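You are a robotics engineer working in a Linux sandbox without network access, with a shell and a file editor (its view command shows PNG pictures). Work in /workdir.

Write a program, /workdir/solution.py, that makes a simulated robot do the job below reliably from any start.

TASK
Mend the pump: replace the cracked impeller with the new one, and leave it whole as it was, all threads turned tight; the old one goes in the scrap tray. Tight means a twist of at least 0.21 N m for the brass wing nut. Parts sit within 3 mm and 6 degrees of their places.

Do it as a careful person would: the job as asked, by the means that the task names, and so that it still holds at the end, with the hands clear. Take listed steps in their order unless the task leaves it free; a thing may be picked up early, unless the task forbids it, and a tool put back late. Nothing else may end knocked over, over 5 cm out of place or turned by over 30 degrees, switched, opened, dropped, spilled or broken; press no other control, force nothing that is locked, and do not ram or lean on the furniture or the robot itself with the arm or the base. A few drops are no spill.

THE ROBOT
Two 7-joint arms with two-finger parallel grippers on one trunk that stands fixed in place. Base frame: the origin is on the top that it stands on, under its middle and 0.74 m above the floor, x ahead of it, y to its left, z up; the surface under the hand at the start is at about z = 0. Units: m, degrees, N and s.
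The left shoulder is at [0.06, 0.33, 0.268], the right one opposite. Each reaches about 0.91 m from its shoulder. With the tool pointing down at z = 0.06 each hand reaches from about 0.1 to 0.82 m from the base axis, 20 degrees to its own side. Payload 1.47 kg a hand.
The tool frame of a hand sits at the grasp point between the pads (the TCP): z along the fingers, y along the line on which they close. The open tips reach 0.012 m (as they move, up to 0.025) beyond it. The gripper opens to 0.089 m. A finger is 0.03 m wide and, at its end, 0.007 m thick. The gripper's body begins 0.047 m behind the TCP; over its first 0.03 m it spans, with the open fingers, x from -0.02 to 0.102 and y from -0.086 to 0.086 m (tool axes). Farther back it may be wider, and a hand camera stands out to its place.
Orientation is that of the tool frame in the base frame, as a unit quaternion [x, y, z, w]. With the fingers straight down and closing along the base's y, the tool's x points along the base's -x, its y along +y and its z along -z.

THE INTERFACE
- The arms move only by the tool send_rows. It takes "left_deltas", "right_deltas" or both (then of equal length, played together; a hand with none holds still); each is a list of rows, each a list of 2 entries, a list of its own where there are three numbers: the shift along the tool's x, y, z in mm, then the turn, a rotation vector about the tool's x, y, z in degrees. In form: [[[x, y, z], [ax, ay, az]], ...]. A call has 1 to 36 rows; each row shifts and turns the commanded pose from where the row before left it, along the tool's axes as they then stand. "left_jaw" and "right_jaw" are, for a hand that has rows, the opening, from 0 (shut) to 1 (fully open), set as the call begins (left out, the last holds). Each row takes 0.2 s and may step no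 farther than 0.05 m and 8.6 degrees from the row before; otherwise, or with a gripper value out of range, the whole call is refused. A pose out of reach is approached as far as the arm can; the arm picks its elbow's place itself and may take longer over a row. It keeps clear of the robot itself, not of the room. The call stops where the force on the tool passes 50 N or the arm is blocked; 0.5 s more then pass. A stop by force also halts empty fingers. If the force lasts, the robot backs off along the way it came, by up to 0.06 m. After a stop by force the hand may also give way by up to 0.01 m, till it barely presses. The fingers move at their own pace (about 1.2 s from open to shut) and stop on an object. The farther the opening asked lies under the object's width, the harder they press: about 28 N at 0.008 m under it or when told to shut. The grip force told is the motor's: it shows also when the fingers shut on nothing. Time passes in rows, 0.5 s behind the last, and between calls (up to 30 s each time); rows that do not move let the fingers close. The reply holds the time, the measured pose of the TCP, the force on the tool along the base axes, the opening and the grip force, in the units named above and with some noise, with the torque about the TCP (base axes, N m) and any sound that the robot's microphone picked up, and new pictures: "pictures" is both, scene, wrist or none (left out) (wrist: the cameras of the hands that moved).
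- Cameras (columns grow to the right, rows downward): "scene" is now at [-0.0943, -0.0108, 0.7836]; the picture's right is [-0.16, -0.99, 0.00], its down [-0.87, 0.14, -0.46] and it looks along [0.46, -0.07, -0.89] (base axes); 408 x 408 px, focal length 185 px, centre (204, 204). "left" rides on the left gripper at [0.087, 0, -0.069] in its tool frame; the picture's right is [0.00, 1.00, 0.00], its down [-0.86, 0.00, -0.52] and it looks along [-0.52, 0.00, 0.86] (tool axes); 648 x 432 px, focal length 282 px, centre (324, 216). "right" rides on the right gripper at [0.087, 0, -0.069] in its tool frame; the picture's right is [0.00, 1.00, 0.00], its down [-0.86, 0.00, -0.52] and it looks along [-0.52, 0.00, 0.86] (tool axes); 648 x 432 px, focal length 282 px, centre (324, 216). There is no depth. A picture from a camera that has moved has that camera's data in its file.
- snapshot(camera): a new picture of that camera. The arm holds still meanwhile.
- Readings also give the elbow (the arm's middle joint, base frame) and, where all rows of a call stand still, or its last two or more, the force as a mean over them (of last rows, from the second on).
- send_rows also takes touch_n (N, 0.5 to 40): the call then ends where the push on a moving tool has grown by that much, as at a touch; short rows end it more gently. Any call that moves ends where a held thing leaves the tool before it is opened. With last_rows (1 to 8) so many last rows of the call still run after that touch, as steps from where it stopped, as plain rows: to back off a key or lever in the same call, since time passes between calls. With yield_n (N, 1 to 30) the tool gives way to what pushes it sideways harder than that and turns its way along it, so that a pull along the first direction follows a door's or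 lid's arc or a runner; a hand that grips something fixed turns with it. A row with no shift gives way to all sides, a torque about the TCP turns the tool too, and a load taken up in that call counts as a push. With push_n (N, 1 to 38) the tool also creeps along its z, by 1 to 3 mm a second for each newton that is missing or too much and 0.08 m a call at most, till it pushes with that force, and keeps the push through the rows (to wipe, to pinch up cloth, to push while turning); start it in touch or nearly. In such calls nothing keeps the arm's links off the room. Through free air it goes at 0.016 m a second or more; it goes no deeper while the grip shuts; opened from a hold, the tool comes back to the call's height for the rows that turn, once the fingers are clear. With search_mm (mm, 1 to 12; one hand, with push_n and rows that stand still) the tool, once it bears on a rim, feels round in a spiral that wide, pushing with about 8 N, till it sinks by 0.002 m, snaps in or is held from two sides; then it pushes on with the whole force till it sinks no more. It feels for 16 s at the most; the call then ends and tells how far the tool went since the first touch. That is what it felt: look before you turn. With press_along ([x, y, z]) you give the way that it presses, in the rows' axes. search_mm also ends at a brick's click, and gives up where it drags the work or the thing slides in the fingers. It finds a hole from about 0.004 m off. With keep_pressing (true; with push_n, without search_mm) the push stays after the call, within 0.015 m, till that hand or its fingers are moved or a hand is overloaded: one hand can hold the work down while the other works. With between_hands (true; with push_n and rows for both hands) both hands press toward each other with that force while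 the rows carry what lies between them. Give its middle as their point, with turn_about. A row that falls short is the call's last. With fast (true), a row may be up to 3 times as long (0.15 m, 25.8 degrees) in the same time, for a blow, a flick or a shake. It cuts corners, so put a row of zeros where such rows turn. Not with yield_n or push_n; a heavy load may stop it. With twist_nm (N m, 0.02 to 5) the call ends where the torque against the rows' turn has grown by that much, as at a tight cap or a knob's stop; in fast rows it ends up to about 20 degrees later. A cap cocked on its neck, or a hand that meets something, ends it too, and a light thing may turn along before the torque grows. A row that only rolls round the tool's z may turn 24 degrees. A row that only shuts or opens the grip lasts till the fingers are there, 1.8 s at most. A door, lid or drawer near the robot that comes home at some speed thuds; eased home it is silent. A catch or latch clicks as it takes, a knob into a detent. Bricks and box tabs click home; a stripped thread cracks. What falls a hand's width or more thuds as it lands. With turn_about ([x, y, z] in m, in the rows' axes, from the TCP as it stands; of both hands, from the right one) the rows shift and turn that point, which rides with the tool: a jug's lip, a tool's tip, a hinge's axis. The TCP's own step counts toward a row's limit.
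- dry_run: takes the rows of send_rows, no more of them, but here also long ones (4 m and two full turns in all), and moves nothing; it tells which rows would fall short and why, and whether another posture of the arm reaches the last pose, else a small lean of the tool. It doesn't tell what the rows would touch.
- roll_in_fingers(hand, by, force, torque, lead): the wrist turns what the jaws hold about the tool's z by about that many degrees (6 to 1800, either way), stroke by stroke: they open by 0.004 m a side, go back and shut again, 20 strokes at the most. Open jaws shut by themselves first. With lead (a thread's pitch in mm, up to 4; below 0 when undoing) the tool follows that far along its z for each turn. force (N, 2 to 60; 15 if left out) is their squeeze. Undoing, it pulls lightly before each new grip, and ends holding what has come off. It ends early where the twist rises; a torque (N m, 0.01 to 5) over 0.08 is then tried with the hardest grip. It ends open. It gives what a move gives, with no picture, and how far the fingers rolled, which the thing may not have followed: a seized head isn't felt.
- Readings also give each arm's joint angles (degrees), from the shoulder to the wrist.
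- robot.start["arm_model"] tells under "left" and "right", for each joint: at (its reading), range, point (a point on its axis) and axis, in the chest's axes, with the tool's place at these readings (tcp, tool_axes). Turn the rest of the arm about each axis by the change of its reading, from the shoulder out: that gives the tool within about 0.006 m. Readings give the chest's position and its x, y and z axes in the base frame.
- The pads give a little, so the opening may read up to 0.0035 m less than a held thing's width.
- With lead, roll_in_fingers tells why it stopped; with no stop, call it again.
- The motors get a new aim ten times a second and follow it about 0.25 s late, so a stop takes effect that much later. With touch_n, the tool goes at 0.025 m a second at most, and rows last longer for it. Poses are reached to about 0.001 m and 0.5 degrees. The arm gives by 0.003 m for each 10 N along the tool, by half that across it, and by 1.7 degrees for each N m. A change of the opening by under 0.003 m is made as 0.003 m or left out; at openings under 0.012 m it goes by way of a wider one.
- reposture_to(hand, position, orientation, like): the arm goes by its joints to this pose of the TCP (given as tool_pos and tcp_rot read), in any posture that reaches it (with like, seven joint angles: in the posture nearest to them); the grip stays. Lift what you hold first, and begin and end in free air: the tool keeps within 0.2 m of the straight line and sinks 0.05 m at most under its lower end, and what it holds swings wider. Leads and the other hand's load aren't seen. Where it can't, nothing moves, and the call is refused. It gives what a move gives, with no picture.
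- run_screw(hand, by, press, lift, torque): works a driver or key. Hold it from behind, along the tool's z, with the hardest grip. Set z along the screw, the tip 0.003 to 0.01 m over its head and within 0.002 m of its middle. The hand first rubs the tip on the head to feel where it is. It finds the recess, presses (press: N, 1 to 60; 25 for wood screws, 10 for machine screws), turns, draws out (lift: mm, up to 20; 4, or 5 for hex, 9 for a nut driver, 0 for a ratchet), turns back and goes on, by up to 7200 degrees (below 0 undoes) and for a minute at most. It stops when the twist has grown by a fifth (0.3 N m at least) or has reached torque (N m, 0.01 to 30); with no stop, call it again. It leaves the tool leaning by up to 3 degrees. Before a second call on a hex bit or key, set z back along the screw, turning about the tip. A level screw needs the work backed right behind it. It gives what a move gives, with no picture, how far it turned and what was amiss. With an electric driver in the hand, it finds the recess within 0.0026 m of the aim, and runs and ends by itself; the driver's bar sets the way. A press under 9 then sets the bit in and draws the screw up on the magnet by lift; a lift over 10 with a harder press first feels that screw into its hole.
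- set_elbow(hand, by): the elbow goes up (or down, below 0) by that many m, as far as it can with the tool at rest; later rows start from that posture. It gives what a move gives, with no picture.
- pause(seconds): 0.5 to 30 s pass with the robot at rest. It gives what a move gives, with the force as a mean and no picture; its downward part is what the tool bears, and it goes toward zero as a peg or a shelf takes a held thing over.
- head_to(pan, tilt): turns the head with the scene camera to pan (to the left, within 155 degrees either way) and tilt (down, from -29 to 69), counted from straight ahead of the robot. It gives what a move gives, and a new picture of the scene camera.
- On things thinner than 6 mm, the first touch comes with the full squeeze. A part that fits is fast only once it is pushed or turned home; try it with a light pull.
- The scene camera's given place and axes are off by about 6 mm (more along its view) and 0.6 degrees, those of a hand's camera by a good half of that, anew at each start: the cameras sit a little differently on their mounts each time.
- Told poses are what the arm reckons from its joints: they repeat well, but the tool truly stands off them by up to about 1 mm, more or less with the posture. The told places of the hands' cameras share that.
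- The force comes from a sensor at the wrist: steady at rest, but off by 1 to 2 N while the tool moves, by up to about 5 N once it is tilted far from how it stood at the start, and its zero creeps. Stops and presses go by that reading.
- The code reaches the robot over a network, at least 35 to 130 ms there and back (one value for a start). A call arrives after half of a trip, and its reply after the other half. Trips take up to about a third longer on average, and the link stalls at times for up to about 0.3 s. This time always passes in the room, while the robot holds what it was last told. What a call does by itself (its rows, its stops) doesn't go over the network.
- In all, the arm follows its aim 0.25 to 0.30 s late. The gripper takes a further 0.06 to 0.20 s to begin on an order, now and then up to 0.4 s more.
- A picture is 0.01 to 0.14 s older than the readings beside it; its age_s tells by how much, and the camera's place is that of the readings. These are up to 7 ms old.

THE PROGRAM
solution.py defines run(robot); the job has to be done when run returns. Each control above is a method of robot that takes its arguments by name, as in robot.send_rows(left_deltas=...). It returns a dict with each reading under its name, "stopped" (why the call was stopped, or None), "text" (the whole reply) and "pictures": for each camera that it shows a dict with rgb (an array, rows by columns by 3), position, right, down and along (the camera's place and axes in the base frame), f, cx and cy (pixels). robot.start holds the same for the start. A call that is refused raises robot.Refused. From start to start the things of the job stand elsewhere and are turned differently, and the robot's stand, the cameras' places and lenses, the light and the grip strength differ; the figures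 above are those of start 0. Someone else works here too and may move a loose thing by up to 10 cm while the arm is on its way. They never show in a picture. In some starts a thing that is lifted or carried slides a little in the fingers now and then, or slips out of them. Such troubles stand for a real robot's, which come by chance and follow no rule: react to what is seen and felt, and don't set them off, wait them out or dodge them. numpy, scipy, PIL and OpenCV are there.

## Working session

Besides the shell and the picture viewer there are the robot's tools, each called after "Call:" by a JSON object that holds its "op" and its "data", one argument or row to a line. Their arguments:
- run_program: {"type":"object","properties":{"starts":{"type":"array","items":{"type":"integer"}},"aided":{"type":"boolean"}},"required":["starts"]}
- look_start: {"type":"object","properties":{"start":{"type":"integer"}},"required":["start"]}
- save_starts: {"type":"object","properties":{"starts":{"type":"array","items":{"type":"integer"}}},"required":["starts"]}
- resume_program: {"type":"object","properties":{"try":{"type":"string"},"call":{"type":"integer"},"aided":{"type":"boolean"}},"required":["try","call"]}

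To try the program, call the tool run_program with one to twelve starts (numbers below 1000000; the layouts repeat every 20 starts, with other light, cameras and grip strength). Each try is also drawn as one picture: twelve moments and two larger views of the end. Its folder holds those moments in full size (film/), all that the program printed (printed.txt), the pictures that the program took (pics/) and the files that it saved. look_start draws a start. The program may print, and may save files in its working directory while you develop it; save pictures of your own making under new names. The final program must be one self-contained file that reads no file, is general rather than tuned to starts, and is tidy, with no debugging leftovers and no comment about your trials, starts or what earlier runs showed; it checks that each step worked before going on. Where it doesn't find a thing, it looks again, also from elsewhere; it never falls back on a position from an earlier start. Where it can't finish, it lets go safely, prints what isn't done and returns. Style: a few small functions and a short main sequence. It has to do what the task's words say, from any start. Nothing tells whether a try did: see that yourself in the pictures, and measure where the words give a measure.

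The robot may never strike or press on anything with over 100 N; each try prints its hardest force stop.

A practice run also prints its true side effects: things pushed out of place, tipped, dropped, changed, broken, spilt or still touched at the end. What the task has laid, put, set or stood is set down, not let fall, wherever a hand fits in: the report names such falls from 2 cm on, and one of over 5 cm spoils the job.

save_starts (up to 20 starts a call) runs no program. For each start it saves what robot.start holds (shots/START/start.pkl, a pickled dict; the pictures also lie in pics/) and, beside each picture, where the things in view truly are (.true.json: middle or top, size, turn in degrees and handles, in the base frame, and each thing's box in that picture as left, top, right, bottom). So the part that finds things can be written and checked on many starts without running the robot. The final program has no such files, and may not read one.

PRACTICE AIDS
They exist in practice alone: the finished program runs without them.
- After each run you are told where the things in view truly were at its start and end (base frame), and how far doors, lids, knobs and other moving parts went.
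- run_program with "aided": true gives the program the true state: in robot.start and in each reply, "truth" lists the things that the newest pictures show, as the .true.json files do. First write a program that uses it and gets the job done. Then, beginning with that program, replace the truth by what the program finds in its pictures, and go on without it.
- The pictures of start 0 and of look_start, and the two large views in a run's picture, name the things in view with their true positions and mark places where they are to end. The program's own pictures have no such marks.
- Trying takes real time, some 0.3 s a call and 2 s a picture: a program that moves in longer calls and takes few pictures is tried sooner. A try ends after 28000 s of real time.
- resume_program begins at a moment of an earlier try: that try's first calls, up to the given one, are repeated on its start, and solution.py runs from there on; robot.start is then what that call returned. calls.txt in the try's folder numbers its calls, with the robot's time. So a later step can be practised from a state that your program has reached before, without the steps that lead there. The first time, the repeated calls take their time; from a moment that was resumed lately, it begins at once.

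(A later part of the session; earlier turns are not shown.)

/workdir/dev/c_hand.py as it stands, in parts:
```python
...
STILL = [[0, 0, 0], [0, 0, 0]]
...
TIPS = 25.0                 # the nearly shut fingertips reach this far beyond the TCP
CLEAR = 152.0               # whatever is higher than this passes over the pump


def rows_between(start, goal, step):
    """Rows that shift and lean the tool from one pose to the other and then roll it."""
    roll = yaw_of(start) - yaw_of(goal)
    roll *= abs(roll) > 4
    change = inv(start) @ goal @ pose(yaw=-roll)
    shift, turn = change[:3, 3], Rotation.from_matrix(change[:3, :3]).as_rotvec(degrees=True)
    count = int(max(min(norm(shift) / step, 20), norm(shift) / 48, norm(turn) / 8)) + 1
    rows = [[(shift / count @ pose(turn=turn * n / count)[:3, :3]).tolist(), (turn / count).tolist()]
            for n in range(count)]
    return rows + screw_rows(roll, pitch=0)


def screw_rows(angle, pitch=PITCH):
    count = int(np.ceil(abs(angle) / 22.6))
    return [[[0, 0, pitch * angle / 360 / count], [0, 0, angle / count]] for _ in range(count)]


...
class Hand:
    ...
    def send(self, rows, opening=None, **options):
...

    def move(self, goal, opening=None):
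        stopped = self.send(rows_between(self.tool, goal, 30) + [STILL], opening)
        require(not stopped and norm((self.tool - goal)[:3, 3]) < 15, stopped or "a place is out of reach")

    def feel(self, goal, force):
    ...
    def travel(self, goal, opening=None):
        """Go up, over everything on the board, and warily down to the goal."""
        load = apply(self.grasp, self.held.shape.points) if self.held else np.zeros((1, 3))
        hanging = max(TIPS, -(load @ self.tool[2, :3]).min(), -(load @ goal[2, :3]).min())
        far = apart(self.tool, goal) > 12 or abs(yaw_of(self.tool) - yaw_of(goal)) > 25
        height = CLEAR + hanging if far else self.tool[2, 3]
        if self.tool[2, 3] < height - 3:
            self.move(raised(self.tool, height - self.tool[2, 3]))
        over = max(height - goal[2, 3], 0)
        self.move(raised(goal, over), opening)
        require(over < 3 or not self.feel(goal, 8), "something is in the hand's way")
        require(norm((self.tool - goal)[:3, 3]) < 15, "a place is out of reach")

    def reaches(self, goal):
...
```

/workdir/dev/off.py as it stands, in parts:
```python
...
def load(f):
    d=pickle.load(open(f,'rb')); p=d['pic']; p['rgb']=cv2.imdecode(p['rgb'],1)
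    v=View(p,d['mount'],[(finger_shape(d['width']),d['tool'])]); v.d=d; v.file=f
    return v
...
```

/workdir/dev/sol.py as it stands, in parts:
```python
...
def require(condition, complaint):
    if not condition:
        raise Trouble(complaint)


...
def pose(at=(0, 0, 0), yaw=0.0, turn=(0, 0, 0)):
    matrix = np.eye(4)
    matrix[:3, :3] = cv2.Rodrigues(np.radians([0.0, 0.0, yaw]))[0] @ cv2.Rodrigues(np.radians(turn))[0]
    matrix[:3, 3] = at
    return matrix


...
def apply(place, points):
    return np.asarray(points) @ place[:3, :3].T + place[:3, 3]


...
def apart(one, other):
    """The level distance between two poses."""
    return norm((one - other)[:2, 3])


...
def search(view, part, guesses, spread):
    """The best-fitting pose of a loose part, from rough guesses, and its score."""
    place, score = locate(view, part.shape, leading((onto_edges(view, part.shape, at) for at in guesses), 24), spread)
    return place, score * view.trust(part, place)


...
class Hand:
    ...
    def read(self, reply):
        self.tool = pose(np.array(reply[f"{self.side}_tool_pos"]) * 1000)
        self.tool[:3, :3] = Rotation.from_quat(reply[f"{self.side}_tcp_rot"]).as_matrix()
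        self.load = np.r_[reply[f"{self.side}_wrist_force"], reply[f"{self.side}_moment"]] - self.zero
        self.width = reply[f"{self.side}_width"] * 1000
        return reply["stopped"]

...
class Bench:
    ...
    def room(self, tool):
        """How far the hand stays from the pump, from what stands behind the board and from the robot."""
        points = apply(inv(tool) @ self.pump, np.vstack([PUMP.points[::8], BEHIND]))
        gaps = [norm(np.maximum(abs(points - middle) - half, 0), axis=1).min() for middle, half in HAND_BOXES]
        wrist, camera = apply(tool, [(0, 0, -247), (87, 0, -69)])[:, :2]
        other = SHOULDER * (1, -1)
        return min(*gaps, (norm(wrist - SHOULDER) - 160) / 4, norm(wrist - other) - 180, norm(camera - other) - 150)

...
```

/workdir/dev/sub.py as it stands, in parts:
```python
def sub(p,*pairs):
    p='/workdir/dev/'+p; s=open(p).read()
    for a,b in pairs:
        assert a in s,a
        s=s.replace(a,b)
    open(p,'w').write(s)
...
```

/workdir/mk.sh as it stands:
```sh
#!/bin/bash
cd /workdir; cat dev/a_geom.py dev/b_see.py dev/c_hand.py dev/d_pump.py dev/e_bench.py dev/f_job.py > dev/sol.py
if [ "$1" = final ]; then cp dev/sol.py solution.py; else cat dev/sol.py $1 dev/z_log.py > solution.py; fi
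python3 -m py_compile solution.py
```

```bash
cd /workdir && cat dev/f_job.py dev/z_log.py
```

```text
# ---------------------------------------------------------------- the steps

HELPER_REST = pose((370, 500, 380), -90) @ DOWN
HARDEST = 44.0              # N, the most that a hand pushes or pulls


def get_ready(bench):
    """Give both wrists room to turn, and find the pump."""
    bench.helper.reposture(HELPER_REST, [-5, -26, -12, 116, -5, 89, 75])
    bench.hand.reposture(pose((330, -170, 370)) @ DOWN, [25, -25, 10, 115, 5, 88, -140])
    bench.pump, bench.hand.mount = find_pump(bench.hand)


def strokes(bench, nut, end):
    """Grip the nut on its stud again and again; each time, yield the turn that takes the hand to the end heading."""
    hand, yaw = bench.hand, (yaw_of(nut.place) + 175) % 180 - 175
    height = (nut.place - bench.seat(nut))[2, 3]
    for stroke in range(24):
        tool = pose(raised(bench.seat(nut), max(height, 0) + nut.grip_height)[:3, 3], yaw) @ DOWN
        (hand.move if stroke else hand.travel)(tool, 42)
        hand.settle(tool)
        hand.jaws(0)
        require(12 < hand.width < 22, "the fingers missed the wing nut")
        yield yaw - end
        hand.jaws(42)
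        height += (yaw_of(hand.tool) - yaw) / 360 * PITCH
        yaw = yaw_of(hand.tool) + (180 if end else -180)


def unscrew(bench, nut):
    """Undo the nut by half turns, with a light pull after each, till it comes off in the fingers."""
    hand = bench.hand
    for turn in strokes(bench, nut, end=0):
        hand.send(screw_rows(turn) + forward(-2.5) + [STILL] * 2)
        if hand.load[2] > -3 and hand.press(hand.tool[2, 3] + 9, 6):
            hand.held, hand.grasp = nut, inv(raised(DOWN, nut.grip_height))
            return
    raise Trouble("the wing nut does not come off")


def tighten(bench, nut):
    """Run the nut down by half turns, then turn it by small steps till the twist is enough."""
    hand = bench.hand
    for turn in strokes(bench, nut, end=-180):
        if hand.send(forward(1) + screw_rows(turn) + [STILL], twist_nm=0.15) or hand.load[5] > 0.1:
            twists = [0, 0, 0]
            while np.mean(twists[-3:]) < TIGHT and len(twists) < 27:
                hand.send(screw_rows(3) + [STILL] * 2)
                twists.append(hand.load[5])
            if np.mean(twists[-3:]) >= TIGHT:
                return hand.release()
    raise Trouble("the wing nut does not get tight")


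@contextmanager
def pump_held_down(bench):
    """The helping hand comes in at a slant, takes the near stud by its root and leans on the pump."""
    helper = bench.helper
    hold = bench.pump @ pose((0, STUDS[1] + 3, 2), -90, (0, -50, 0)) @ DOWN @ pose((-15, 0, -TIPS))
    before = hold @ pose((0, 0, -60))
    helper.move(pose((0, 40, 90)) @ before, 30)
    try:
        helper.move(before)
        require(not helper.feel(raised(hold, 2), 8), "something is in the helping hand's way")
        helper.settle(hold)
        helper.jaws(0)
        require(not helper.press(hold[2, 3] - 8, 30), "the helping hand finds no hold on the pump")
        yield
    finally:
        bench.hand.ease()
        helper.ease()
        helper.jaws(30)
        for place in (before, pose((0, 40, 90)) @ before, HELPER_REST):
            helper.move(place)


def remove_nut(bench, nut, cover):
    _, spot = bench.free_places(cover, nut)
    if bench.on_pump(nut):
        unscrew(bench, nut)
        bench.set_down(spot)
    bench.find(nut)


def remove_housing(bench, part):
    hand, (spot,) = bench.hand, bench.free_places(part)
    if bench.on_pump(part):
        bench.grip(part)
        require(not hand.feel(raised(hand.tool, part.entry + 8), 10), "the housing does not come off")
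        bench.set_down(spot)
    bench.find(part)


def in_tray(bench, part):
    bench.find(part)
    return apart(part.place, bench.find_tray()) < 40


def scrap_impeller(bench, old):
    hand = bench.hand
    if bench.on_pump(old):
        with pump_held_down(bench):
            bench.grip(old)
            require(hand.press(hand.tool[2, 3] + old.entry + 4, HARDEST) and hand.load[2] > -6, "the impeller sticks")
    elif not in_tray(bench, old):
        bench.pick_up(old)
    if hand.held:
        bench.set_down(bench.find_tray())
        require(in_tray(bench, old), "the impeller is not in the tray")


def fit_impeller(bench, new):
    hand = bench.hand
    if bench.on_pump(new):
        bench.grip(new)
    else:
        bench.slip_on(new, HARDEST)
    home = bench.tool_for(bench.seat(new))[2, 3]
    hand.press(min(home + 2, hand.tool[2, 3]), HARDEST)
    hand.press(home - 4, min(hand.load[2] + 10, HARDEST))
    hand.release()
    require(bench.seated(new), "the new impeller is not home")


def fit_housing(bench, part):
    hand = bench.hand
    if bench.on_pump(part):
        bench.grip(part)
    else:
        bench.slip_on(part, 8)
    home = bench.tool_for(bench.seat(part))
    hand.feel(raised(home, 2), 5)
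    hand.press(home[2, 3] - 3, 8)
    hand.release()
    require(bench.seated(part), "the housing is not home")


def fit_nut(bench, nut):
    hand = bench.hand
    if not bench.on_pump(nut):
        bench.slip_on(nut, 6)
        hand.press(hand.tool[2, 3] - nut.entry, 2.5)
        hand.release()
        require(bench.on_pump(nut), "the wing nut is not on its stud")
    tighten(bench, nut)
    if not bench.seated(nut):
        unscrew(bench, nut)
        raise Trouble("the wing nut is not home")


def persist(bench, step, *parts):
    """Do a step; after a setback free the hand, look afresh and come from another side. False if nothing helps."""
    for attempt, heading in enumerate((0, 0, -90, -180, 0, -135, -45)):
        bench.heading = heading
        try:
            if attempt and bench.pump is not None:
                bench.free_hand()
                bench.follow_pump()
            step(bench, *parts)
            return True
        except (Trouble, bench.hand.robot.Refused) as trouble:
            print(f"Setback: {trouble}")
    return False


def run(robot):
    bench, cover = Bench(robot), housing()
    right_nut, left_nut = (wing_nut(y) for y in STUDS)
    plan = [("find the pump", get_ready),
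            ("take off the right wing nut", remove_nut, right_nut, cover),
            ("take off the left wing nut", remove_nut, left_nut, cover),
            ("lift off the housing", remove_housing, cover),
            ("put the cracked impeller in the tray", scrap_impeller, impeller("cracked impeller", "brown", False)),
            ("fit the new impeller", fit_impeller, impeller("new impeller", "white", True)),
            ("put the housing back", fit_housing, cover),
            ("tighten the right wing nut", fit_nut, right_nut),
            ("tighten the left wing nut", fit_nut, left_nut),
            ("take the hand clear", Bench.overview)]
    for done, (_, step, *parts) in enumerate(plan):
        if not persist(bench, step, *parts):
            persist(bench, Bench.free_hand)
            print("Not done:", "; ".join(entry[0] for entry in plan[done:]))
            return
    print("The pump is mended and the cracked impeller is in the scrap tray.")


# ======== DEV LOGGING
import pickle as _pk, sys as _sys, traceback as _tb, types as _ty
np.set_printoptions(suppress=True, precision=2, linewidth=200)
_S = dict(n=0, f=None, depth=0)
def _w(*a):
    if _S['f'] is None: _S['f'] = open('log.txt', 'w')
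    print(*a, file=_S['f'], flush=True)
def _fmt(x):
    if isinstance(x, np.ndarray) and x.shape == (4, 4):
        t = tilt_of(x)
        return '<%.1f %.1f %.1f y%.1f t%.1f>' % (*x[:3, 3], yaw_of(x), t)
    if isinstance(x, Part): return x.name
    if isinstance(x, (float, np.floating)): return '%.2f' % x
    if isinstance(x, tuple) or isinstance(x, list) and len(x) < 3: return '(' + ', '.join(map(_fmt, x)) + ')'
    if isinstance(x, (str, int, bool, np.bool_)) or x is None: return str(x)[:90]
    return '.'
class _Robot:
    def __init__(s, r): s._r = r; s.start = r.start; s.Refused = r.Refused
    def __getattr__(s, k):
        def f(**kw):
            r = getattr(s._r, k)(**kw); _S['n'] += 1; _S['last'] = r
            h = 'left' if 'left_deltas' in kw or kw.get('hand') == 'left' else 'right'
            if h + '_tool_pos' in r:
                T = pose(np.array(r[h + '_tool_pos']) * 1000); T[:3, :3] = Rotation.from_quat(r[h + '_tcp_rot']).as_matrix()
                ex = [l[:160] for l in r['text'].split('\n') if not l.startswith(('left_', 'right_', 'chest', 'head', 't:', 'right joints', 'left joints'))]
                if h == 'right' and abs(r['left_wrist_force'][2]) > 7: ex = ['L', *r['left_wrist_force']] + ex
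                _w('      #%d t%.0f %s' % (_S['n'], r['t'], 'L' * (h == 'left') + _sys._getframe(2).f_code.co_name), _fmt(T @ DOWN), 'F', *r[h + '_wrist_force'], 'Mz', r[h + '_moment'][2], 'w%.1f' % (r[h + '_width'] * 1000), 'g%.0f' % r[h + '_grasp_force'], 'e%.0f' % (r[h + '_elbow'][2] * 1000), 'q%.0f' % r[h + '_joint angles'][6], *ex)
            elif k == 'dry_run': _w('      dry', r['text'][:200])
            return r
        return f
def _wrap(owner, name):
    fn = getattr(owner, name) if owner else globals()[name]
    def g(*a, **k):
        if name != 'locate': _w(' ' * _S['depth'] + '>', name, '#%d' % _S['n'], *[_fmt(x) for x in a])
        _S['depth'] += 1
        try: r = fn(*a, **k)
        except Exception as e:
            _w(' ' * _S['depth'] + '!!', name, repr(e)[:200]); raise
        finally: _S['depth'] -= 1
        if name == 'locate': _w(' ' * _S['depth'] + '= locate', [n for n, v in globals().items() if v is a[1]][:1], len(a[2]), _fmt(a[2][0]), '->', _fmt(r))
        elif r is not None and _fmt(r) != '.': _w(' ' * _S['depth'] + '=', name, _fmt(r))
        return r
    if owner: setattr(owner, name, g)
    else: globals()[name] = g
_look = Hand.look
def _look2(s):
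    v = _look(s); r = _S['last']
    tr = [t for t in r.get('truth', []) if 'tilt' in t and t['name'].split()[-1] in ('nut', 'impeller', 'housing', 'tray')]
    p = dict(r['pictures'][s.side]); p['rgb'] = cv2.imencode('.png', p['rgb'])[1]
    _pk.dump(dict(pic=p, tool=s.tool, width=s.width, mount=s.mount, truth=r.get('truth'), held=s.held and s.held.name, grasp=s.grasp, by=_sys._getframe(1).f_code.co_name, pump=getattr(_S.get('bench'), 'pump', None)), open('v%04d.pkl' % _S['n'], 'wb'))
    now = ['%s %s y%.0f t%.0f' % (t['name'], [round(c * 1000) for c in t['centre']], t['yaw'], t['tilt']) for t in tr]
    _w('    LOOK v%04d' % _S['n'], '; '.join(x for x in now if x not in _S.get('tr', []))); _S['tr'] = now
    return v
Hand.look = _look2
_init = Bench.__init__
def _init2(s, *a): _S['bench'] = s; _init(s, *a)
Bench.__init__ = _init2
_QUIET = set('require leading as_guessed as_fallen overviews recognise balanced grain slid onto_edges search best handiest on_its_side apart forward seat strokes persist contextmanager replace room grip_pose sightings guesses patches tool_for pose nudge raised apply yaw_of tilt_of drum block wing_nut impeller housing finger_shape fit_edges bounds onto_outline spins rows_between screw_rows run dataclass least_squares'.split()) | set(globals().get('_MORE_QUIET', ()))
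for _k, _v in list(vars(Bench).items()):
    if isinstance(_v, _ty.FunctionType) and _k[0] != '_' and _k not in _QUIET: _wrap(Bench, _k)
for _k, _v in list(globals().items()):
    if isinstance(_v, _ty.FunctionType) and _k[0] != '_' and _k not in _QUIET: _wrap(None, _k)
def _resume(robot, folder, call):
    import glob
    d = _pk.load(open([f for f in sorted(glob.glob('/workdir/runs/%s/v*.pkl' % folder)) if int(f[-8:-4]) <= call][-1], 'rb'))
    return d
_run = run
def run(robot):
    try: _run(_Robot(robot))
    except Exception:
        _w(_tb.format_exc()); print(_tb.format_exc()[-200:])
        b = _S.get('bench')
        if b:
            b.hand.look(); b.hand.held = None
            try:
                b.hand.jaws(40)
                for a in (-80, 60): b.overview(a)
            except Exception: pass
```

```bash
cd /workdir && cat dev/x6.py dev/x7.py st2.py fl.sh lg.sh lk.py; for f in a_geom b_see c_hand d_pump e_bench f_job; do diff dev_027/$f.py dev/$f.py | wc -l; done; cat runs/029_start74/log.txt | head -60 | cut -c1-260
```

```text
def run(robot):
    bench = Bench(robot); get_ready(bench)
    hand = bench.hand
    part = impeller("new impeller", "white", True)
    rng = np.random.default_rng(int(bench.pump[0, 3] * 1000))
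    for k in range(4):
        print(persist(bench, Bench.pick_up, part), end=' ')
        if hand.held and k < 3:
            try:
                hand.travel(bench.pump @ pose((-20, -170, -35), rng.uniform(-110, -70), (0, 68, 0)) @ DOWN @ pose((0, 0, -25)))
                hand.move(raised(hand.tool, 40) @ pose(turn=(0, 30, 0)))
                hand.release(); part.place = None
                hand.move(raised(hand.tool, 60) @ pose(turn=(0, -60, 0)))
            except Trouble as e: print(e)
        else: break

_T=[([345.8, 80.0, 226.3], [[0.999995, 0.003308, -0.000227, 345.723086], [-0.003308, 0.999995, -7.6e-05, 79.438792], [0.000227, 7.7e-05, 1.0, 75.001645], [0.0, 0.0, 0.0, 1.0]], [[0.999998, -0.000888, 0.001732, 0.992687], [0.000905, 0.99995, -0.009953, 0.318789], [-0.001723, 0.009955, 0.999949, 0.117858], [0.0, 0.0, 0.0, 1.0]])]
def _bench(robot):
    bench = Bench(robot); _, p, m = min(_T, key=lambda t: norm(bench.hand.tool[:3, 3] - t[0]))
    bench.pump, bench.hand.mount = np.array(p), np.array(m)
    return bench

def run(robot):
    bench = _bench(robot); part = housing(); part.loose = True
    print(persist(bench, Bench.pick_up, part))
import sys,pickle,glob,numpy as np
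T=[]
for a in sys.argv[1:]:
    r,c=a.split(':')
    d=pickle.load(open([f for f in sorted(glob.glob('/workdir/runs/%s/v*.pkl' % r)) if int(f[-8:-4]) <= int(c)][-1],'rb'))
    T.append((d['tool'][:3,3].round(1).tolist(),d['pump'].round(6).tolist(),d['mount'].round(6).tolist()))
print('''
_T=%s
def _bench(robot):
    bench = Bench(robot); _, p, m = min(_T, key=lambda t: norm(bench.hand.tool[:3, 3] - t[0]))
    bench.pump, bench.hand.mount = np.array(p), np.array(m)
    return bench
'''%T)
#!/bin/bash
cat runs/$1*/log.txt | sed 's/^ *//; s/ e[0-9]* q-*[0-9]*//; s/ t[0-9]* / /; s/ Mz [-0-9.]*//; s/right hand would fall short: row [0-9, ]*//; s/right hand out of reach, approached as far as the arm can: row [0-9, ]*//; s/= locate //; s/ <[^>]*> -> / /; s/stopped in row \([0-9]*\) (right hand): the \([a-z]*\).*/STOP\1 \2/; s/; no clear.*//; s/brass wing //g' | grep -v "PUMP\|MOTOR\|see_pump\|> overview\|patches\|0\.[0-3][0-9])$\|^dry every\|> free_pl\|> find\|^LOOK v[0-9]* $\| shift \| move .*g[0-9]*$" | cut -c1-125
#!/bin/bash
# lg.sh run startpattern nth lines
awk -v p="$2" -v n="${3:-1}" -v m="${4:-30}" '$0~p{c++} c>=n && k++<m' runs/$1*/log.txt | grep -v '^ *> \(check\|see_pump\|overv\|release\)' | sed 's/^ *//; s/ e[0-9]* q-*[0-9]*//; s/ t[0-9]* / /; s/stopped in row \([0-9]*\) (right hand): the \([a-z]*\).*/STOP\1 \2/; s/brass wing //g' | cut -c1-${5:-130}
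import sys; sys.path.insert(0,'/workdir/dev')
from off import *
sc=float(sys.argv[2])
mont([cv2.resize(load(f).rgb.astype(np.uint8),None,fx=sc,fy=sc,interpolation=cv2.INTER_AREA) for f in sys.argv[3:]],int(sys.argv[1]))
34
107
21
0
134
4
> pick_up #0 . housing
 > find #0 . housing
  > overview #0 . -80 0
      #1 t420 move <285.4 0.2 275.3 y-0.2 t0.3> F -0.2 -0.2 0.5 Mz 0.0 w88.8 g0 e558 q-135
    LOOK v0002 new impeller [270, -177, 23] y-156 t0; pump housing [162, 185, 31] y-56 t160; brass wing nut [298, -52, 20] y-16 t0; brass wing nut [257, -12, 20] y-16 t0; cracked impeller [345, 80, 92] y-90 t0; scrap tray [400, -87, 20] y28 t0
  = locate ['HOUSING'] 12 <171.0 174.3 9.0 y29.8 t0.0> -> (<166.2 180.6 9.0 y-56.9 t0.0>, 0.33)
  = locate ['HOUSING'] 12 <221.1 -242.1 -0.1 y-0.2 t0.0> -> (<205.4 -241.4 -0.1 y-20.5 t0.0>, 0.06)
  = locate ['HOUSING'] 12 <390.8 -291.8 -0.0 y14.8 t0.0> -> (<392.5 -289.4 -0.0 y-15.0 t0.0>, 0.01)
  = locate ['HOUSING'] 24 <213.3 183.7 43.7 y-178.0 t92.0> -> (<168.8 177.2 59.8 y34.1 t159.8>, 0.76)
  = locate ['HOUSING'] 24 <236.1 -235.3 82.4 y69.3 t129.0> -> (<212.8 -221.8 71.6 y0.4 t89.2>, 0.17)
  = locate ['HOUSING'] 24 <389.7 -262.2 62.4 y-170.7 t129.0> -> (<366.5 -245.9 81.3 y-11.1 t125.8>, 0.07)
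  > look_at #2 . housing <168.8 177.2 59.8 y34.1 t159.8>
      dry every row is in reach
      #4 t437 move <155.5 176.3 177.1 y-17.2 t23.7> F -0.7 -0.6 0.7 Mz 0.02 w60.1 g0 e546 q-73 right hand out of reach, approached as far as the arm can: row 11 (row 11: the arm would meet the other arm; short by 0.0 m and 21.0 degrees)
      #5 t440 feel <156.2 178.3 118.9 y-57.3 t23.9> F -0.7 -0.5 0.2 Mz 0.01 w60.1 g0 e516 q-48 right hand out of reach, approached as far as the arm can: row 14 (row 14: the arm would meet the other arm; short by 0.0 m and 3.0 degrees)
    LOOK v0006 
  = locate ['HOUSING'] 12 <169.5 176.0 59.8 y34.1 t159.8> -> (<169.2 176.2 60.0 y34.3 t160.1>, 0.75)
 > stand_up #6 . housing
  > free_places #6 . housing
   > overview #6 .
      #7 t441 move <156.6 178.3 118.8 y-57.0 t24.0> F -0.5 -0.7 0.4 Mz 0.02 w60.1 g0 e516 q-48 right hand out of reach, approached as far as the arm can: row 1 (row 1: the arm would meet the other arm; short by 0.029 m and 0.0 degrees)
    !! overview Trouble('a place is out of reach')
   !! free_places Trouble('a place is out of reach')
  !! stand_up Trouble('a place is out of reach')
 !! pick_up Trouble('a place is out of reach')
> free_hand #7 .
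      #8 t442 jaws <156.6 178.2 118.8 y-57.0 t24.0> F -0.4 -0.6 0.5 Mz 0.02 w74.0 g0 e516 q-48
      #9 t443 feel <156.6 178.3 118.8 y-57.0 t24.0> F -0.4 -0.6 0.5 Mz 0.02 w74.0 g0 e516 q-48 right hand out of reach, approached as far as the arm can: row 1 (row 1: the arm would meet the other arm; short by 0.004 m and 0.0 degrees)
> follow_pump #9 .
 > overview #9 . -80 0
      #10 t444 move <156.6 178.3 118.8 y-57.0 t24.0> F -0.3 -0.7 0.4 Mz 0.03 w74.0 g0 e516 q-48 right hand out of reach, approached as far as the arm can: row 1 (row 1: the arm would meet the other arm; short by 0.029 m and 0.0 degrees)
  !! overview Trouble('a place is out of reach')
 !! follow_pump Trouble('a place is out of reach')
> free_hand #10 .
      #11 t445 jaws <156.6 178.2 118.7 y-57.0 t24.0> F -0.4 -0.8 0.4 Mz 0.03 w88.0 g0 e516 q-48
      #12 t446 feel <156.6 178.2 118.7 y-57.0 t24.0> F -0.4 -0.7 0.5 Mz 0.03 w88.0 g0 e516 q-48 right hand out of reach, approached as far as the arm can: row 1 (row 1: the arm would meet the other arm; short by 0.004 m and 0.0 degrees)
> follow_pump #12 .
 > overview #12 . -80 0
      #13 t447 move <156.6 178.2 118.7 y-57.0 t24.0> F -0.3 -0.7 0.5 Mz 0.03 w88.0 g0 e516 q-48 right hand out of reach, approached as far as the arm can: row 1 (row 1: the arm would meet the other arm; short by 0.029 m and 0.0 degrees)
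  !! overview Trouble('a place is out of reach')
 !! follow_pump Trouble('a place is out of reach')
> free_hand #13 .
      #14 t448 jaws <156.6 178.3 118.7 y-57.0 t24.0> F -0.4 -0.6 0.5 Mz 0.02 w88.0 g0 e516 q-48
      #15 t448 feel <156.6 178.3 118.7 y-57.0 t24.0> F -0.3 -0.7 0.3 Mz 0.02 w88.0 g0 e516 q-48 right hand out of reach, approached as far as the arm can: row 1 (row 1: the arm would meet the other arm; short by 0.005 m and 0.0 degrees)
> follow_pump #15 .
 > overview #15 . -80 0
      #16 t449 move <156.6 178.3 118.7 y-57.0 t24.0> F -0.4 -0.7 0.6 Mz 0.02 w88.0 g0 e516 q-48 right hand out of reach, approached as far as the arm can: row 1 (row 1: the arm would meet the other arm; short by 0.029 m and 0.0 degrees)
  !! overview Trouble('a place is out of reach')
 !! follow_pump Trouble('a place is out of reach')
> free_hand #16 .
      #17 t450 jaws <156.6 178.3 118.7 y-57.0 t24.0> F -0.3 -0.7 0.6 Mz 0.03 w88.0 g0 e516 q-48
      #18 t451 feel <156.6 178.2 118.7 y-57.0 t24.0> F -0.3 -0.6 0.6 Mz 0.02 w88.0 g0 e516 q-48 right hand out of reach, approached as far as the arm can: row 1 (row 1: the arm would meet the other arm; short by 0.005 m and 0.0 degrees)
> follow_pump #18 .
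 > overview #18 . -80 0
      #19 t452 move <156.6 178.2 118.7 y-57.0 t24.0> F -0.4 -0.8 0.5 Mz 0.03 w88.0 g0 e516 q-48 right hand out of reach, approached as far as the arm can: row 1 (row 1: the arm would meet the other arm; short by 0.029 m and 0.0 degrees)
  !! overview Trouble('a place is out of reach')
 !! follow_pump Trouble('a place is out of reach')
> free_hand #19 .
      #20 t452 jaws <156.6 178.2 118.7 y-57.0 t24.0> F -0.4 -0.8 0.6 Mz 0.02 w88.0 g0 e516 q-48
      #21 t453 feel <156.6 178.2 118.7 y-57.0 t24.0> F -0.4 -0.6 0.5 Mz 0.02 w88.0 g0 e516 q-48 right hand out of reach, approached as far as the arm can: row 1 (row 1: the arm would meet the other arm; short by 0.004 m and 0.0 degrees)
```

```bash
cd /workdir && cat dev/off.py dev/sub.py && cat > t30.py <<'E'
import sys; sys.path.insert(0,'/workdir/dev')
from off import *
import pickle
d=pickle.load(open('runs/029_start74/v0006.pkl','rb'))
t=d['tool']
print(apply(t,[(0,0,-247),(87,0,-69),(102,0,-69),(0,0,-135)]))
for p in apply(t,[(0,0,-247),(87,0,-69)]): print(norm(p[:2]-(60,330)))
E
python3 t30.py; grep -n "left_elbow\|left_joint" runs/029_start74/*.txt | head -3; ls runs/029_start74; grep -h "other arm" runs/02[3-7]*/log.txt | cut -c1-200 | head
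```

```text
import sys,pickle,glob,json,time,os; sys.path.insert(0,'/workdir/dev')
from sol import *
from PIL import Image
np.set_printoptions(suppress=True,precision=2,linewidth=170)
def load(f):
    d=pickle.load(open(f,'rb')); p=d['pic']; p['rgb']=cv2.imdecode(p['rgb'],1)
    v=View(p,d['mount'],[(finger_shape(d['width']),d['tool'])]); v.d=d; v.file=f
    return v
def fmt(x): return '<%.1f %.1f %.1f y%.1f t%.1f>' % (*x[:3, 3], yaw_of(x), tilt_of(x))
def truth(v,name): return [t for t in v.d['truth'] or [] if name in t['name'] and 'tilt' in t]
def overlay(v,items,size=300,pad=10,text=''):
    pts=np.vstack([v.pixels(T,v.match(sh,T,2)[0]) for sh,T in items])
    c=np.clip(bounds(pts).mean(0),0,[640,425]); h=min(np.ptp(pts,axis=0).max()/2+pad,300)
    lo=np.maximum(c-h,0).astype(int); hi=(c+h).astype(int); s=size/(2*h)
    a=cv2.resize(v.rgb[lo[1]:hi[1],lo[0]:hi[0]],None,fx=s,fy=s,interpolation=cv2.INTER_CUBIC).clip(0,255).astype(np.uint8)
    for u in ((pts-lo+0.5)*s-0.5): cv2.circle(a,tuple(int(x) for x in u.round()),1,(255,0,255),-1)
    cv2.putText(a,text,(2,12),0,0.4,(255,255,0),1)
    return a
def mont(ims,cols,out='/workdir/a.png'):
    h=max(a.shape[0] for a in ims);w=max(a.shape[1] for a in ims)
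    W=np.zeros((h*((len(ims)+cols-1)//cols),w*cols,3),np.uint8)
    for i,a in enumerate(ims): W[i//cols*h:i//cols*h+a.shape[0],i%cols*w:i%cols*w+a.shape[1]]=a
    Image.fromarray(W).save(out)
def masks(v):
    a=np.zeros_like(v.rgb,dtype=np.uint8)
    for c,col in dict(green=(0,90,0),brown=(120,70,30),white=(255,255,255),blue=(0,0,255),red=(255,0,0),brass=(255,255,0)).items(): a[v.mask(c)>0]=col
    return a
def sub(p,*pairs):
    p='/workdir/dev/'+p; s=open(p).read()
    for a,b in pairs:
        assert a in s,a
        s=s.replace(a,b)
    open(p,'w').write(s)
def between(p,a,b):
    s=open('/workdir/dev/'+p).read(); i=s.index(a); return s[i:s.index(b,i+1)] if b else s[i:]
[[ 73.33 122.17 344.71]
 [ 85.74 235.63 182.77]
 [ 77.58 248.22 182.9 ]
 [110.91 147.62 242.32]]
208.25549045510465
97.81946044479658
calls.txt
film
film.png
log.txt
pics
printed.txt
solution.py
v0002.pkl
v0006.pkl
      dry right hand would fall short: row 6, 7, 8, 9, 10, 11, 12, 13, 14, 15, 16 (row 6: the arm would meet the other arm; short by 0.029 m and 2.0 degrees; no clear posture reaches the last pose fro
      dry right hand would fall short: row 6, 7, 8, 9, 10, 11, 12, 13, 14, 15 (row 6: the arm would meet the other arm; short by 0.016 m and 1.0 degrees; no clear posture reaches the last pose from he
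      dry right hand would fall short: row 7, 8, 9, 10, 11, 12, 13, 14, 15 (row 7: the arm would meet the other arm; short by 0.045 m and 3.0 degrees; no clear posture reaches the last pose from here)
      dry right hand would fall short: row 7, 8, 9, 10, 11, 12, 13, 14 (row 7: the arm would meet the other arm; short by 0.041 m and 1.0 degrees; no clear posture reaches the last pose from here)
      dry right hand would fall short: row 7, 8, 9, 10, 11, 12, 13 (row 7: the arm would meet the other arm; short by 0.032 m and 1.0 degrees; no clear posture reaches the last pose from here)
      dry right hand would fall short: row 6, 7, 8, 9, 10, 11, 12, 13, 14, 15, 16, 17 (row 6: the arm would meet the other arm; short by 0.04 m and 2.0 degrees; no clear posture reaches the last pose 
      dry right hand would fall short: row 7, 8, 9, 10, 11, 12, 13, 14 (row 7: the arm would meet the other arm; short by 0.029 m and 2.0 degrees; no clear posture reaches the last pose from here)
      dry right hand would fall short: row 6, 7, 8, 9, 10, 11, 12, 13, 14, 15 (row 6: the arm would meet the other arm; short by 0.007 m and 0.0 degrees; no clear posture reaches the last pose from he
      #313 t492 move <150.8 179.6 215.8 y1.1 t14.4> F -0.5 0.0 -0.7 Mz -0.01 w59.8 g0 e549 q-102 right hand out of reach, approached as far as the arm can: row 8 (row 8: the arm would meet the other a
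      dry right hand would fall short: row 6, 7, 8, 9, 10, 11, 12, 13, 14, 15, 16 (row 6: the arm would meet the other arm; short by 0.028 m and 2.0 degrees; no clear posture reaches the last pose fro
```

```bash
cd /workdir && python3 - <<'E'
import sys; sys.path.insert(0,'dev')
from sub import *
sub('c_hand.py',
('''CLEAR = 152.0               # whatever is higher than this passes over the pump
''','''CLEAR = 152.0               # whatever is higher than this passes over the pump
ROOMY = pose((370, 0, 0))   # here the hand is well clear of both shoulders
'''),
('''    """Rows that shift and lean the tool from one pose to the other and then roll it."""
''','''    """Rows that shift and lean the tool from one pose to the other, and roll it at the end that has more room."""
'''),
('''    change = inv(start) @ goal @ pose(yaw=-roll)
''','''    early = roll * (apart(goal, ROOMY) > apart(start, ROOMY) + 100)
    change = inv(start @ pose(yaw=early)) @ goal @ pose(yaw=early - roll)
'''),
('''    return rows + screw_rows(roll, pitch=0)
''','''    return screw_rows(early, pitch=0) + rows + screw_rows(roll - early, pitch=0)
'''),
('''    def move(self, goal, opening=None):
        stopped = self.send(rows_between(self.tool, goal, 30) + [STILL], opening)
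        require(not stopped and norm((self.tool - goal)[:3, 3]) < 15, stopped or "a place is out of reach")
''','''    def is_at(self, goal):
        return norm((self.tool - goal)[:3, 3]) < 15 and norm((self.tool - goal)[:3, :3]) < 0.25

    def move(self, goal, opening=None):
        stopped = self.send(rows_between(self.tool, goal, 30) + [STILL], opening)
        require(not stopped and self.is_at(goal), stopped or "a place is out of reach")
'''),
('''        require(norm((self.tool - goal)[:3, 3]) < 15, "a place is out of reach")
''','''        require(self.is_at(goal), "a place is out of reach")
'''))
E
grep -h "out of reach" runs/02[347]*/log.txt | grep -o "short by.*" | sort | uniq -c | sort -rn | head; grep -l "out of reach, appr" runs/02[347]*/log.txt; ./mk.sh dev/x7.py
```

```text
      5 short by 0.023 m and 2.0 degrees)
      1 short by 0.024 m and 2.0 degrees)
      1 short by 0.018 m and 1.0 degrees)
      1 short by 0.007 m and 0.0 degrees)
      1 short by 0.005 m and 0.0 degrees)
runs/023_start63/log.txt
runs/024_start73/log.txt
```

Call:
{"op": "resume_program", "data": {
  "try": "024_start74",
  "call": 250,
  "aided": true
}}

```text
start 74: the program ran to its end; ended at 1134 s after 248 calls; force stops 0; side effects: none; picture: runs/030_start74/film.png
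truly, at the start (base frame, m): new impeller middle [0.27, -0.177, 0.023], turned -156.0 degrees; pump housing middle [0.345, 0.08, 0.106], turned -90.0 degrees; brass wing nut middle [0.345, 0.127, 0.129], turned -90.0 degrees; brass wing nut middle [0.345, 0.033, 0.129], turned -90.0 degrees; scrap tray top [0.4, -0.087, 0.013], turned 28.0 degrees; pump motor middle [0.345, 0.08, 0.071], turned -90.0 degrees; green work board middle [0.365, 0.08, 0.005], turned -90.0 degrees; scrap tray middle [0.4, -0.087, 0.02], turned 28.0 degrees; drain pump leaflet middle [0.615, 0.08, 0.133], turned -90.0 degrees
truly, at the end (base frame, m): new impeller middle [0.27, -0.177, 0.023], turned -156.0 degrees; pump housing middle [0.162, 0.185, 0.031], turned -56.0 degrees; brass wing nut middle [0.298, -0.052, 0.02], turned -16.0 degrees; brass wing nut middle [0.257, -0.012, 0.02], turned -16.0 degrees; cracked impeller middle [0.345, 0.08, 0.092], turned -90.0 degrees; scrap tray top [0.4, -0.087, 0.013], turned 28.0 degrees; pump motor middle [0.345, 0.08, 0.071], turned -90.0 degrees; green work board middle [0.365, 0.08, 0.005], turned -90.0 degrees; scrap tray middle [0.4, -0.087, 0.02], turned 28.0 degrees; yellow t-shirt middle [0.324, 0.614, 0.032], its own corners (two of the hem, then the upper outer ends) [[0.235, 0.606, 0.002], [0.309, 0.619, 0.001], [0.368, 0.516, 0.001], [0.265, 0.69, 0.001]], the middle of its top edge [0.411, 0.591, 0.002], 22% lying open; drain pump leaflet middle [0.615, 0.08, 0.133], turned -90.0 degrees
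Setback: the housing is not to be seen
Setback: the fingers missed the housing
Setback: the fingers missed the housing
Setback: a place is out of reach
Setback: the fingers missed the housing
Setback: the fingers missed the housing
Setback: there is no room for the housing
False
```

```bash
cd /workdir && ./fl.sh 030 | grep -v "^dry" | head -90
```

```text
> pick_up #0 . housing
LOOK v0002 new impeller [270, -177, 23] y-156 t0; pump housing [162, 185, 31] y-56 t160; nut [298, -52, 20] y-16 t0; nut [257
['HOUSING'] 24 (<168.8 177.2 59.8 y34.1 t159.8>, 0.76)
> look_at #2 . housing <168.8 177.2 59.8 y34.1 t159.8>
#4 move <174.8 150.0 190.9 y-145.9 t20.2> F -0.4 -0.5 0.7 w60.1 g0 (row 15: the arm would meet the other arm; short by 0.01 m
!! look_at Trouble('a place is out of reach')
['HOUSING'] 24 (<380.0 -243.0 56.1 y-245.7 t137.8>, 0.40)
['HOUSING'] 24 (<212.7 177.4 72.9 y-176.6 t92.7>, 0.74)
> look_at #6 . housing <212.7 177.4 72.9 y-176.6 t92.7>
#9 feel <188.8 177.1 158.2 y3.7 t0.4> F 0.0 -0.4 0.6 w60.1 g0
> look_at #10 . housing <380.0 -243.0 56.1 y-245.7 t137.8>
#14 feel <379.6 -226.7 118.7 y-65.4 t0.3> F 0.2 -0.4 0.8 w60.1 g0
LOOK v0018 nut [257, -12, 20] y-16 t0
['HOUSING'] 24 (<212.7 -148.6 50.9 y2.1 t87.6>, 0.56)
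['HOUSING'] 24 (<212.6 120.2 72.5 y-179.0 t91.4>, 0.42)
> look_at #18 . housing <212.7 -148.6 50.9 y2.1 t87.6>
#21 feel <236.6 -148.1 135.6 y1.9 t0.5> F 0.1 -0.3 0.6 w60.1 g0
['HOUSING'] 24 (<90.9 269.6 56.1 y-33.3 t133.7>, 0.41)
['HOUSING'] 24 (<169.8 176.0 59.7 y34.6 t160.1>, 0.78)
> look_at #25 . housing <169.8 176.0 59.7 y34.6 t160.1>
#27 move <179.6 160.0 189.8 y-145.7 t10.4> F 0.0 -0.5 0.5 w60.1 g0 (row 9: the arm would meet the other arm; short by 0.003 m
!! look_at Trouble('a place is out of reach')
!! find Trouble('the housing is not to be seen')
!! pick_up Trouble('the housing is not to be seen')
> free_hand #27 .
#28 jaws <179.5 159.9 190.7 y-145.5 t10.4> F 0.1 -0.4 0.5 w74.0 g0
#29 feel <174.5 156.7 225.5 y-145.5 t10.5> F 0.1 -0.4 0.3 w74.0 g0
> follow_pump #29 .
> pick_up #31 . housing
['HOUSING'] 24 (<168.5 176.7 59.9 y34.1 t159.9>, 0.75)
> look_at #33 . housing <168.5 176.7 59.9 y34.1 t159.9>
#35 move <175.8 150.2 192.4 y-146.3 t20.5> F -0.4 -0.5 -0.1 w60.1 g0 (row 15: the arm would meet the other arm; short by 0.01
!! look_at Trouble('a place is out of reach')
['HOUSING'] 12 (<167.4 180.4 9.0 y32.5 t0.0>, 0.47)
['HOUSING'] 24 (<212.4 -120.0 41.8 y-2.3 t87.5>, 0.54)
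['HOUSING'] 24 (<354.0 -209.8 86.2 y89.3 t137.6>, 0.41)
['HOUSING'] 24 (<167.9 177.7 61.1 y-146.1 t175.9>, 0.74)
> look_at #37 . housing <167.9 177.7 61.1 y-146.1 t175.9>
#39 move <181.7 170.2 191.6 y-146.2 t10.1> F -0.1 -0.6 0.1 w60.1 g0 (row 13: the arm would meet the other arm; short by 0.026
!! look_at Trouble('a place is out of reach')
> look_at #39 . housing <212.4 -120.0 41.8 y-2.3 t87.5>
#42 feel <236.5 -120.1 127.6 y-2.2 t0.5> F -0.1 -0.6 0.1 w60.1 g0
['HOUSING'] 24 (<211.8 -182.6 70.9 y1.8 t87.5>, 0.54)
['HOUSING'] 24 (<213.3 117.7 52.8 y-182.7 t92.2>, 0.54)
> look_at #46 . housing <213.3 117.7 52.8 y-182.7 t92.2>
#49 feel <189.3 117.4 135.3 y-2.6 t0.1> F 0.0 -0.3 0.4 w60.1 g0
> look_at #50 . housing <211.8 -182.6 70.9 y1.8 t87.5>
#54 feel <235.1 -183.4 158.2 y1.9 t0.2> F 0.1 -0.4 0.2 w60.1 g0
['HOUSING'] 12 (<161.8 187.4 -0.0 y43.8 t0.0>, 0.42)
> look_at #58 . housing <161.8 187.4 -0.0 y43.8 t0.0>
#60 move <180.5 157.5 194.0 y-136.2 t10.1> F -0.1 -0.4 0.2 w60.1 g0 (row 9: the arm would meet the other arm; short by 0.011 
!! look_at Trouble('a place is out of reach')
['HOUSING'] 24 (<170.0 176.0 59.7 y34.6 t160.4>, 0.79)
['HOUSING'] 24 (<287.1 -193.6 54.7 y87.9 t128.9>, 0.52)
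> look_at #60 . housing <170.0 176.0 59.7 y34.6 t160.4>
#62 move <170.0 169.1 185.3 y-136.1 t10.7> F -0.2 -0.6 0.1 w60.1 g0 (row 2: the arm would meet the other arm; short by 0.017 
!! look_at Trouble('a place is out of reach')
> look_at #62 . housing <287.1 -193.6 54.7 y87.9 t128.9>
#65 feel <287.8 -175.5 126.7 y-92.3 t0.3> F 0.0 -0.3 0.4 w60.1 g0
['HOUSING'] 12 (<293.8 -196.1 54.0 y26.2 t126.8>, 0.55)
['HOUSING'] 24 (<280.3 -196.8 52.9 y-252.2 t126.8>, 0.53)
> stand_up #66 . housing
LOOK v0069 nut [257, -12, 20] y-16 t0
= free_places (<272.2 -88.5 9.0 y-0.3 t0.0>)
> grip_tipped #69 . housing
> grip #70 . housing <279.9 -136.9 89.1 y-88.9 t130.0>
#72 feel <277.9 -119.2 105.3 y-88.7 t50.0> F -0.3 -1.4 0.0 w31.6 g0
#73 feel <280.4 -136.7 89.1 y-88.7 t50.0> F -0.4 -1.2 0.0 w31.6 g0
#78 jaws <279.3 -136.3 89.2 y-88.7 t50.0> F -0.3 -1.3 0.0 w0.0 g23
!! grip Trouble('the fingers missed the housing')
!! grip_tipped Trouble('the fingers missed the housing')
!! stand_up Trouble('the fingers missed the housing')
!! pick_up Trouble('the fingers missed the housing')
> free_hand #78 .
#79 jaws <279.3 -136.3 89.2 y-88.7 t50.0> F -0.4 -1.3 -0.1 w14.0 g0
#80 feel <278.1 -109.6 112.0 y-88.7 t50.0> F -0.4 -1.4 -0.1 w14.0 g0
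> follow_pump #80 .
> pick_up #83 . housing
> look_at #83 . housing <293.8 -196.1 54.0 y26.2 t0.0>
#86 feel <294.3 -196.3 155.8 y-153.8 t0.2> F 0.3 -0.1 0.3 w59.5 g0
['HOUSING'] 24 (<213.4 177.8 52.9 y-177.7 t92.3>, 0.65)
> look_at #90 . housing <213.4 177.8 52.9 y-177.7 t92.3>
#93 feel <189.6 177.0 137.6 y-177.8 t0.2> F 0.2 -0.3 0.3 w59.5 g0
['HOUSING'] 24 (<164.7 175.7 59.6 y32.4 t161.4>, 0.45)
['HOUSING'] 12 (<167.3 180.7 9.0 y32.3 t0.0>, 0.48)
['HOUSING'] 24 (<211.7 -133.6 50.6 y-2.8 t87.4>, 0.56)
['HOUSING'] 24 (<355.7 -209.9 86.3 y-269.8 t137.6>, 0.41)
['HOUSING'] 24 (<167.9 177.9 61.1 y-146.0 t176.3>, 0.73)
> look_at #97 . housing <167.9 177.9 61.1 y-146.0 t176.3>
#99 move <182.9 170.1 193.1 y-146.1 t9.8> F 0.2 -0.3 0.3 w59.5 g0 (row 13: the arm would meet the other arm; short by 0.027 m
```

View /workdir/runs/030_start74/film.png

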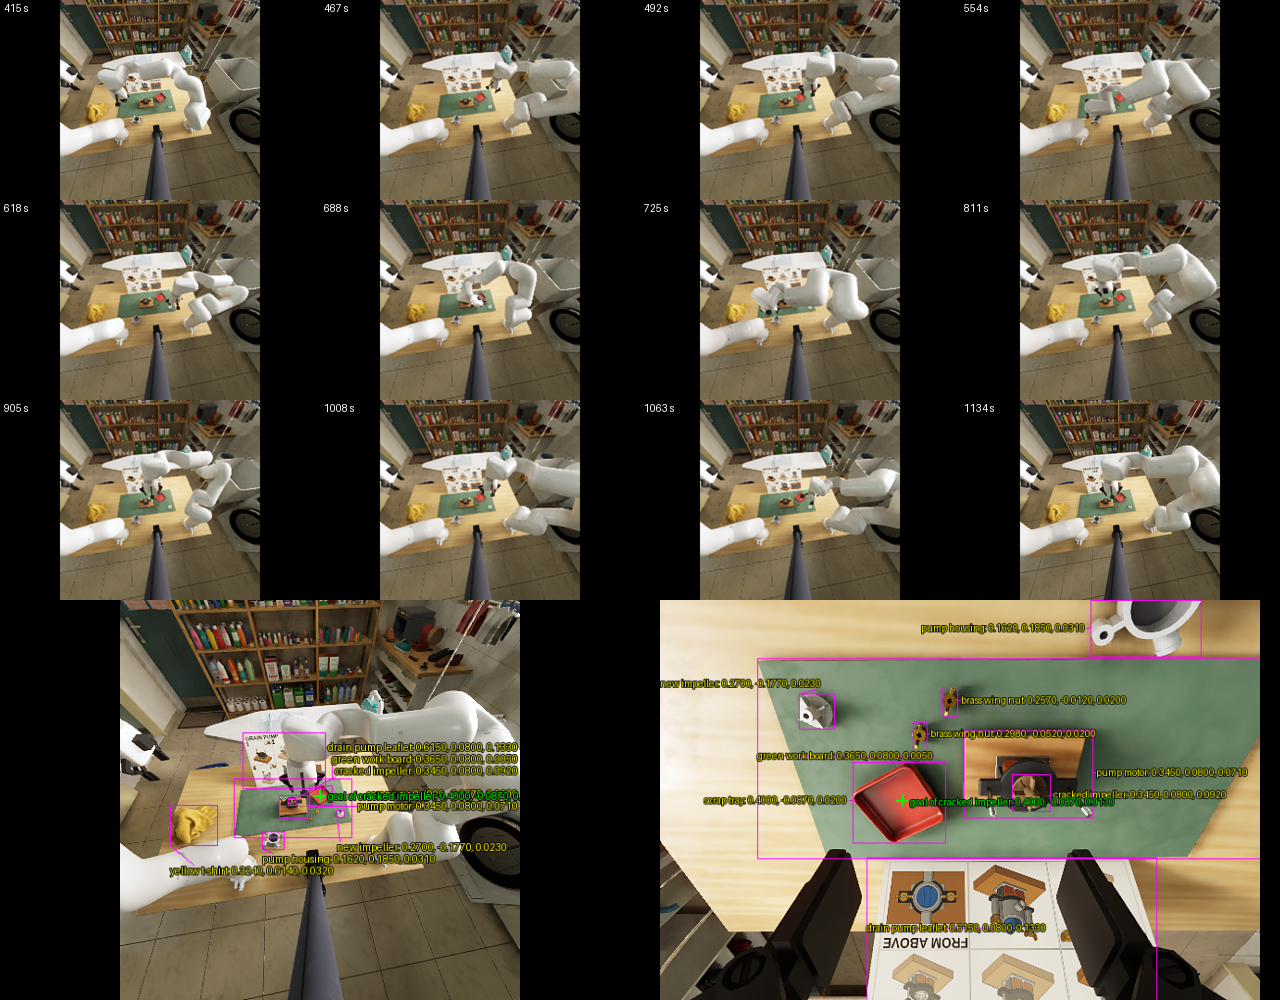

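```bash
cd /workdir && cat > t31.py <<'E'
import re,glob,sys,collections
S=collections.defaultdict(list)
for f in sorted(sum((glob.glob('runs/%s*/log.txt'%r) for r in sys.argv[1:]),[])):
    L=open(f).read().split('\n')
    for i,l in enumerate(L):
        if '> look_at' in l:
            for m in L[i+1:i+14]:
                g=re.search(r"= locate \['(\w+)'\].*-> \((<.*>), ([\d.]+)\)",m)
                if g: S[g[1]+(' old' if 'cracked' in l else '')].append((float(g[3]),f[5:16])); break
for k,v in S.items():
    v.sort(); print(k,len(v),v[:14],v[len(v)//2])
E
python3 t31.py 023 024 027
```

```text
(no output)
```

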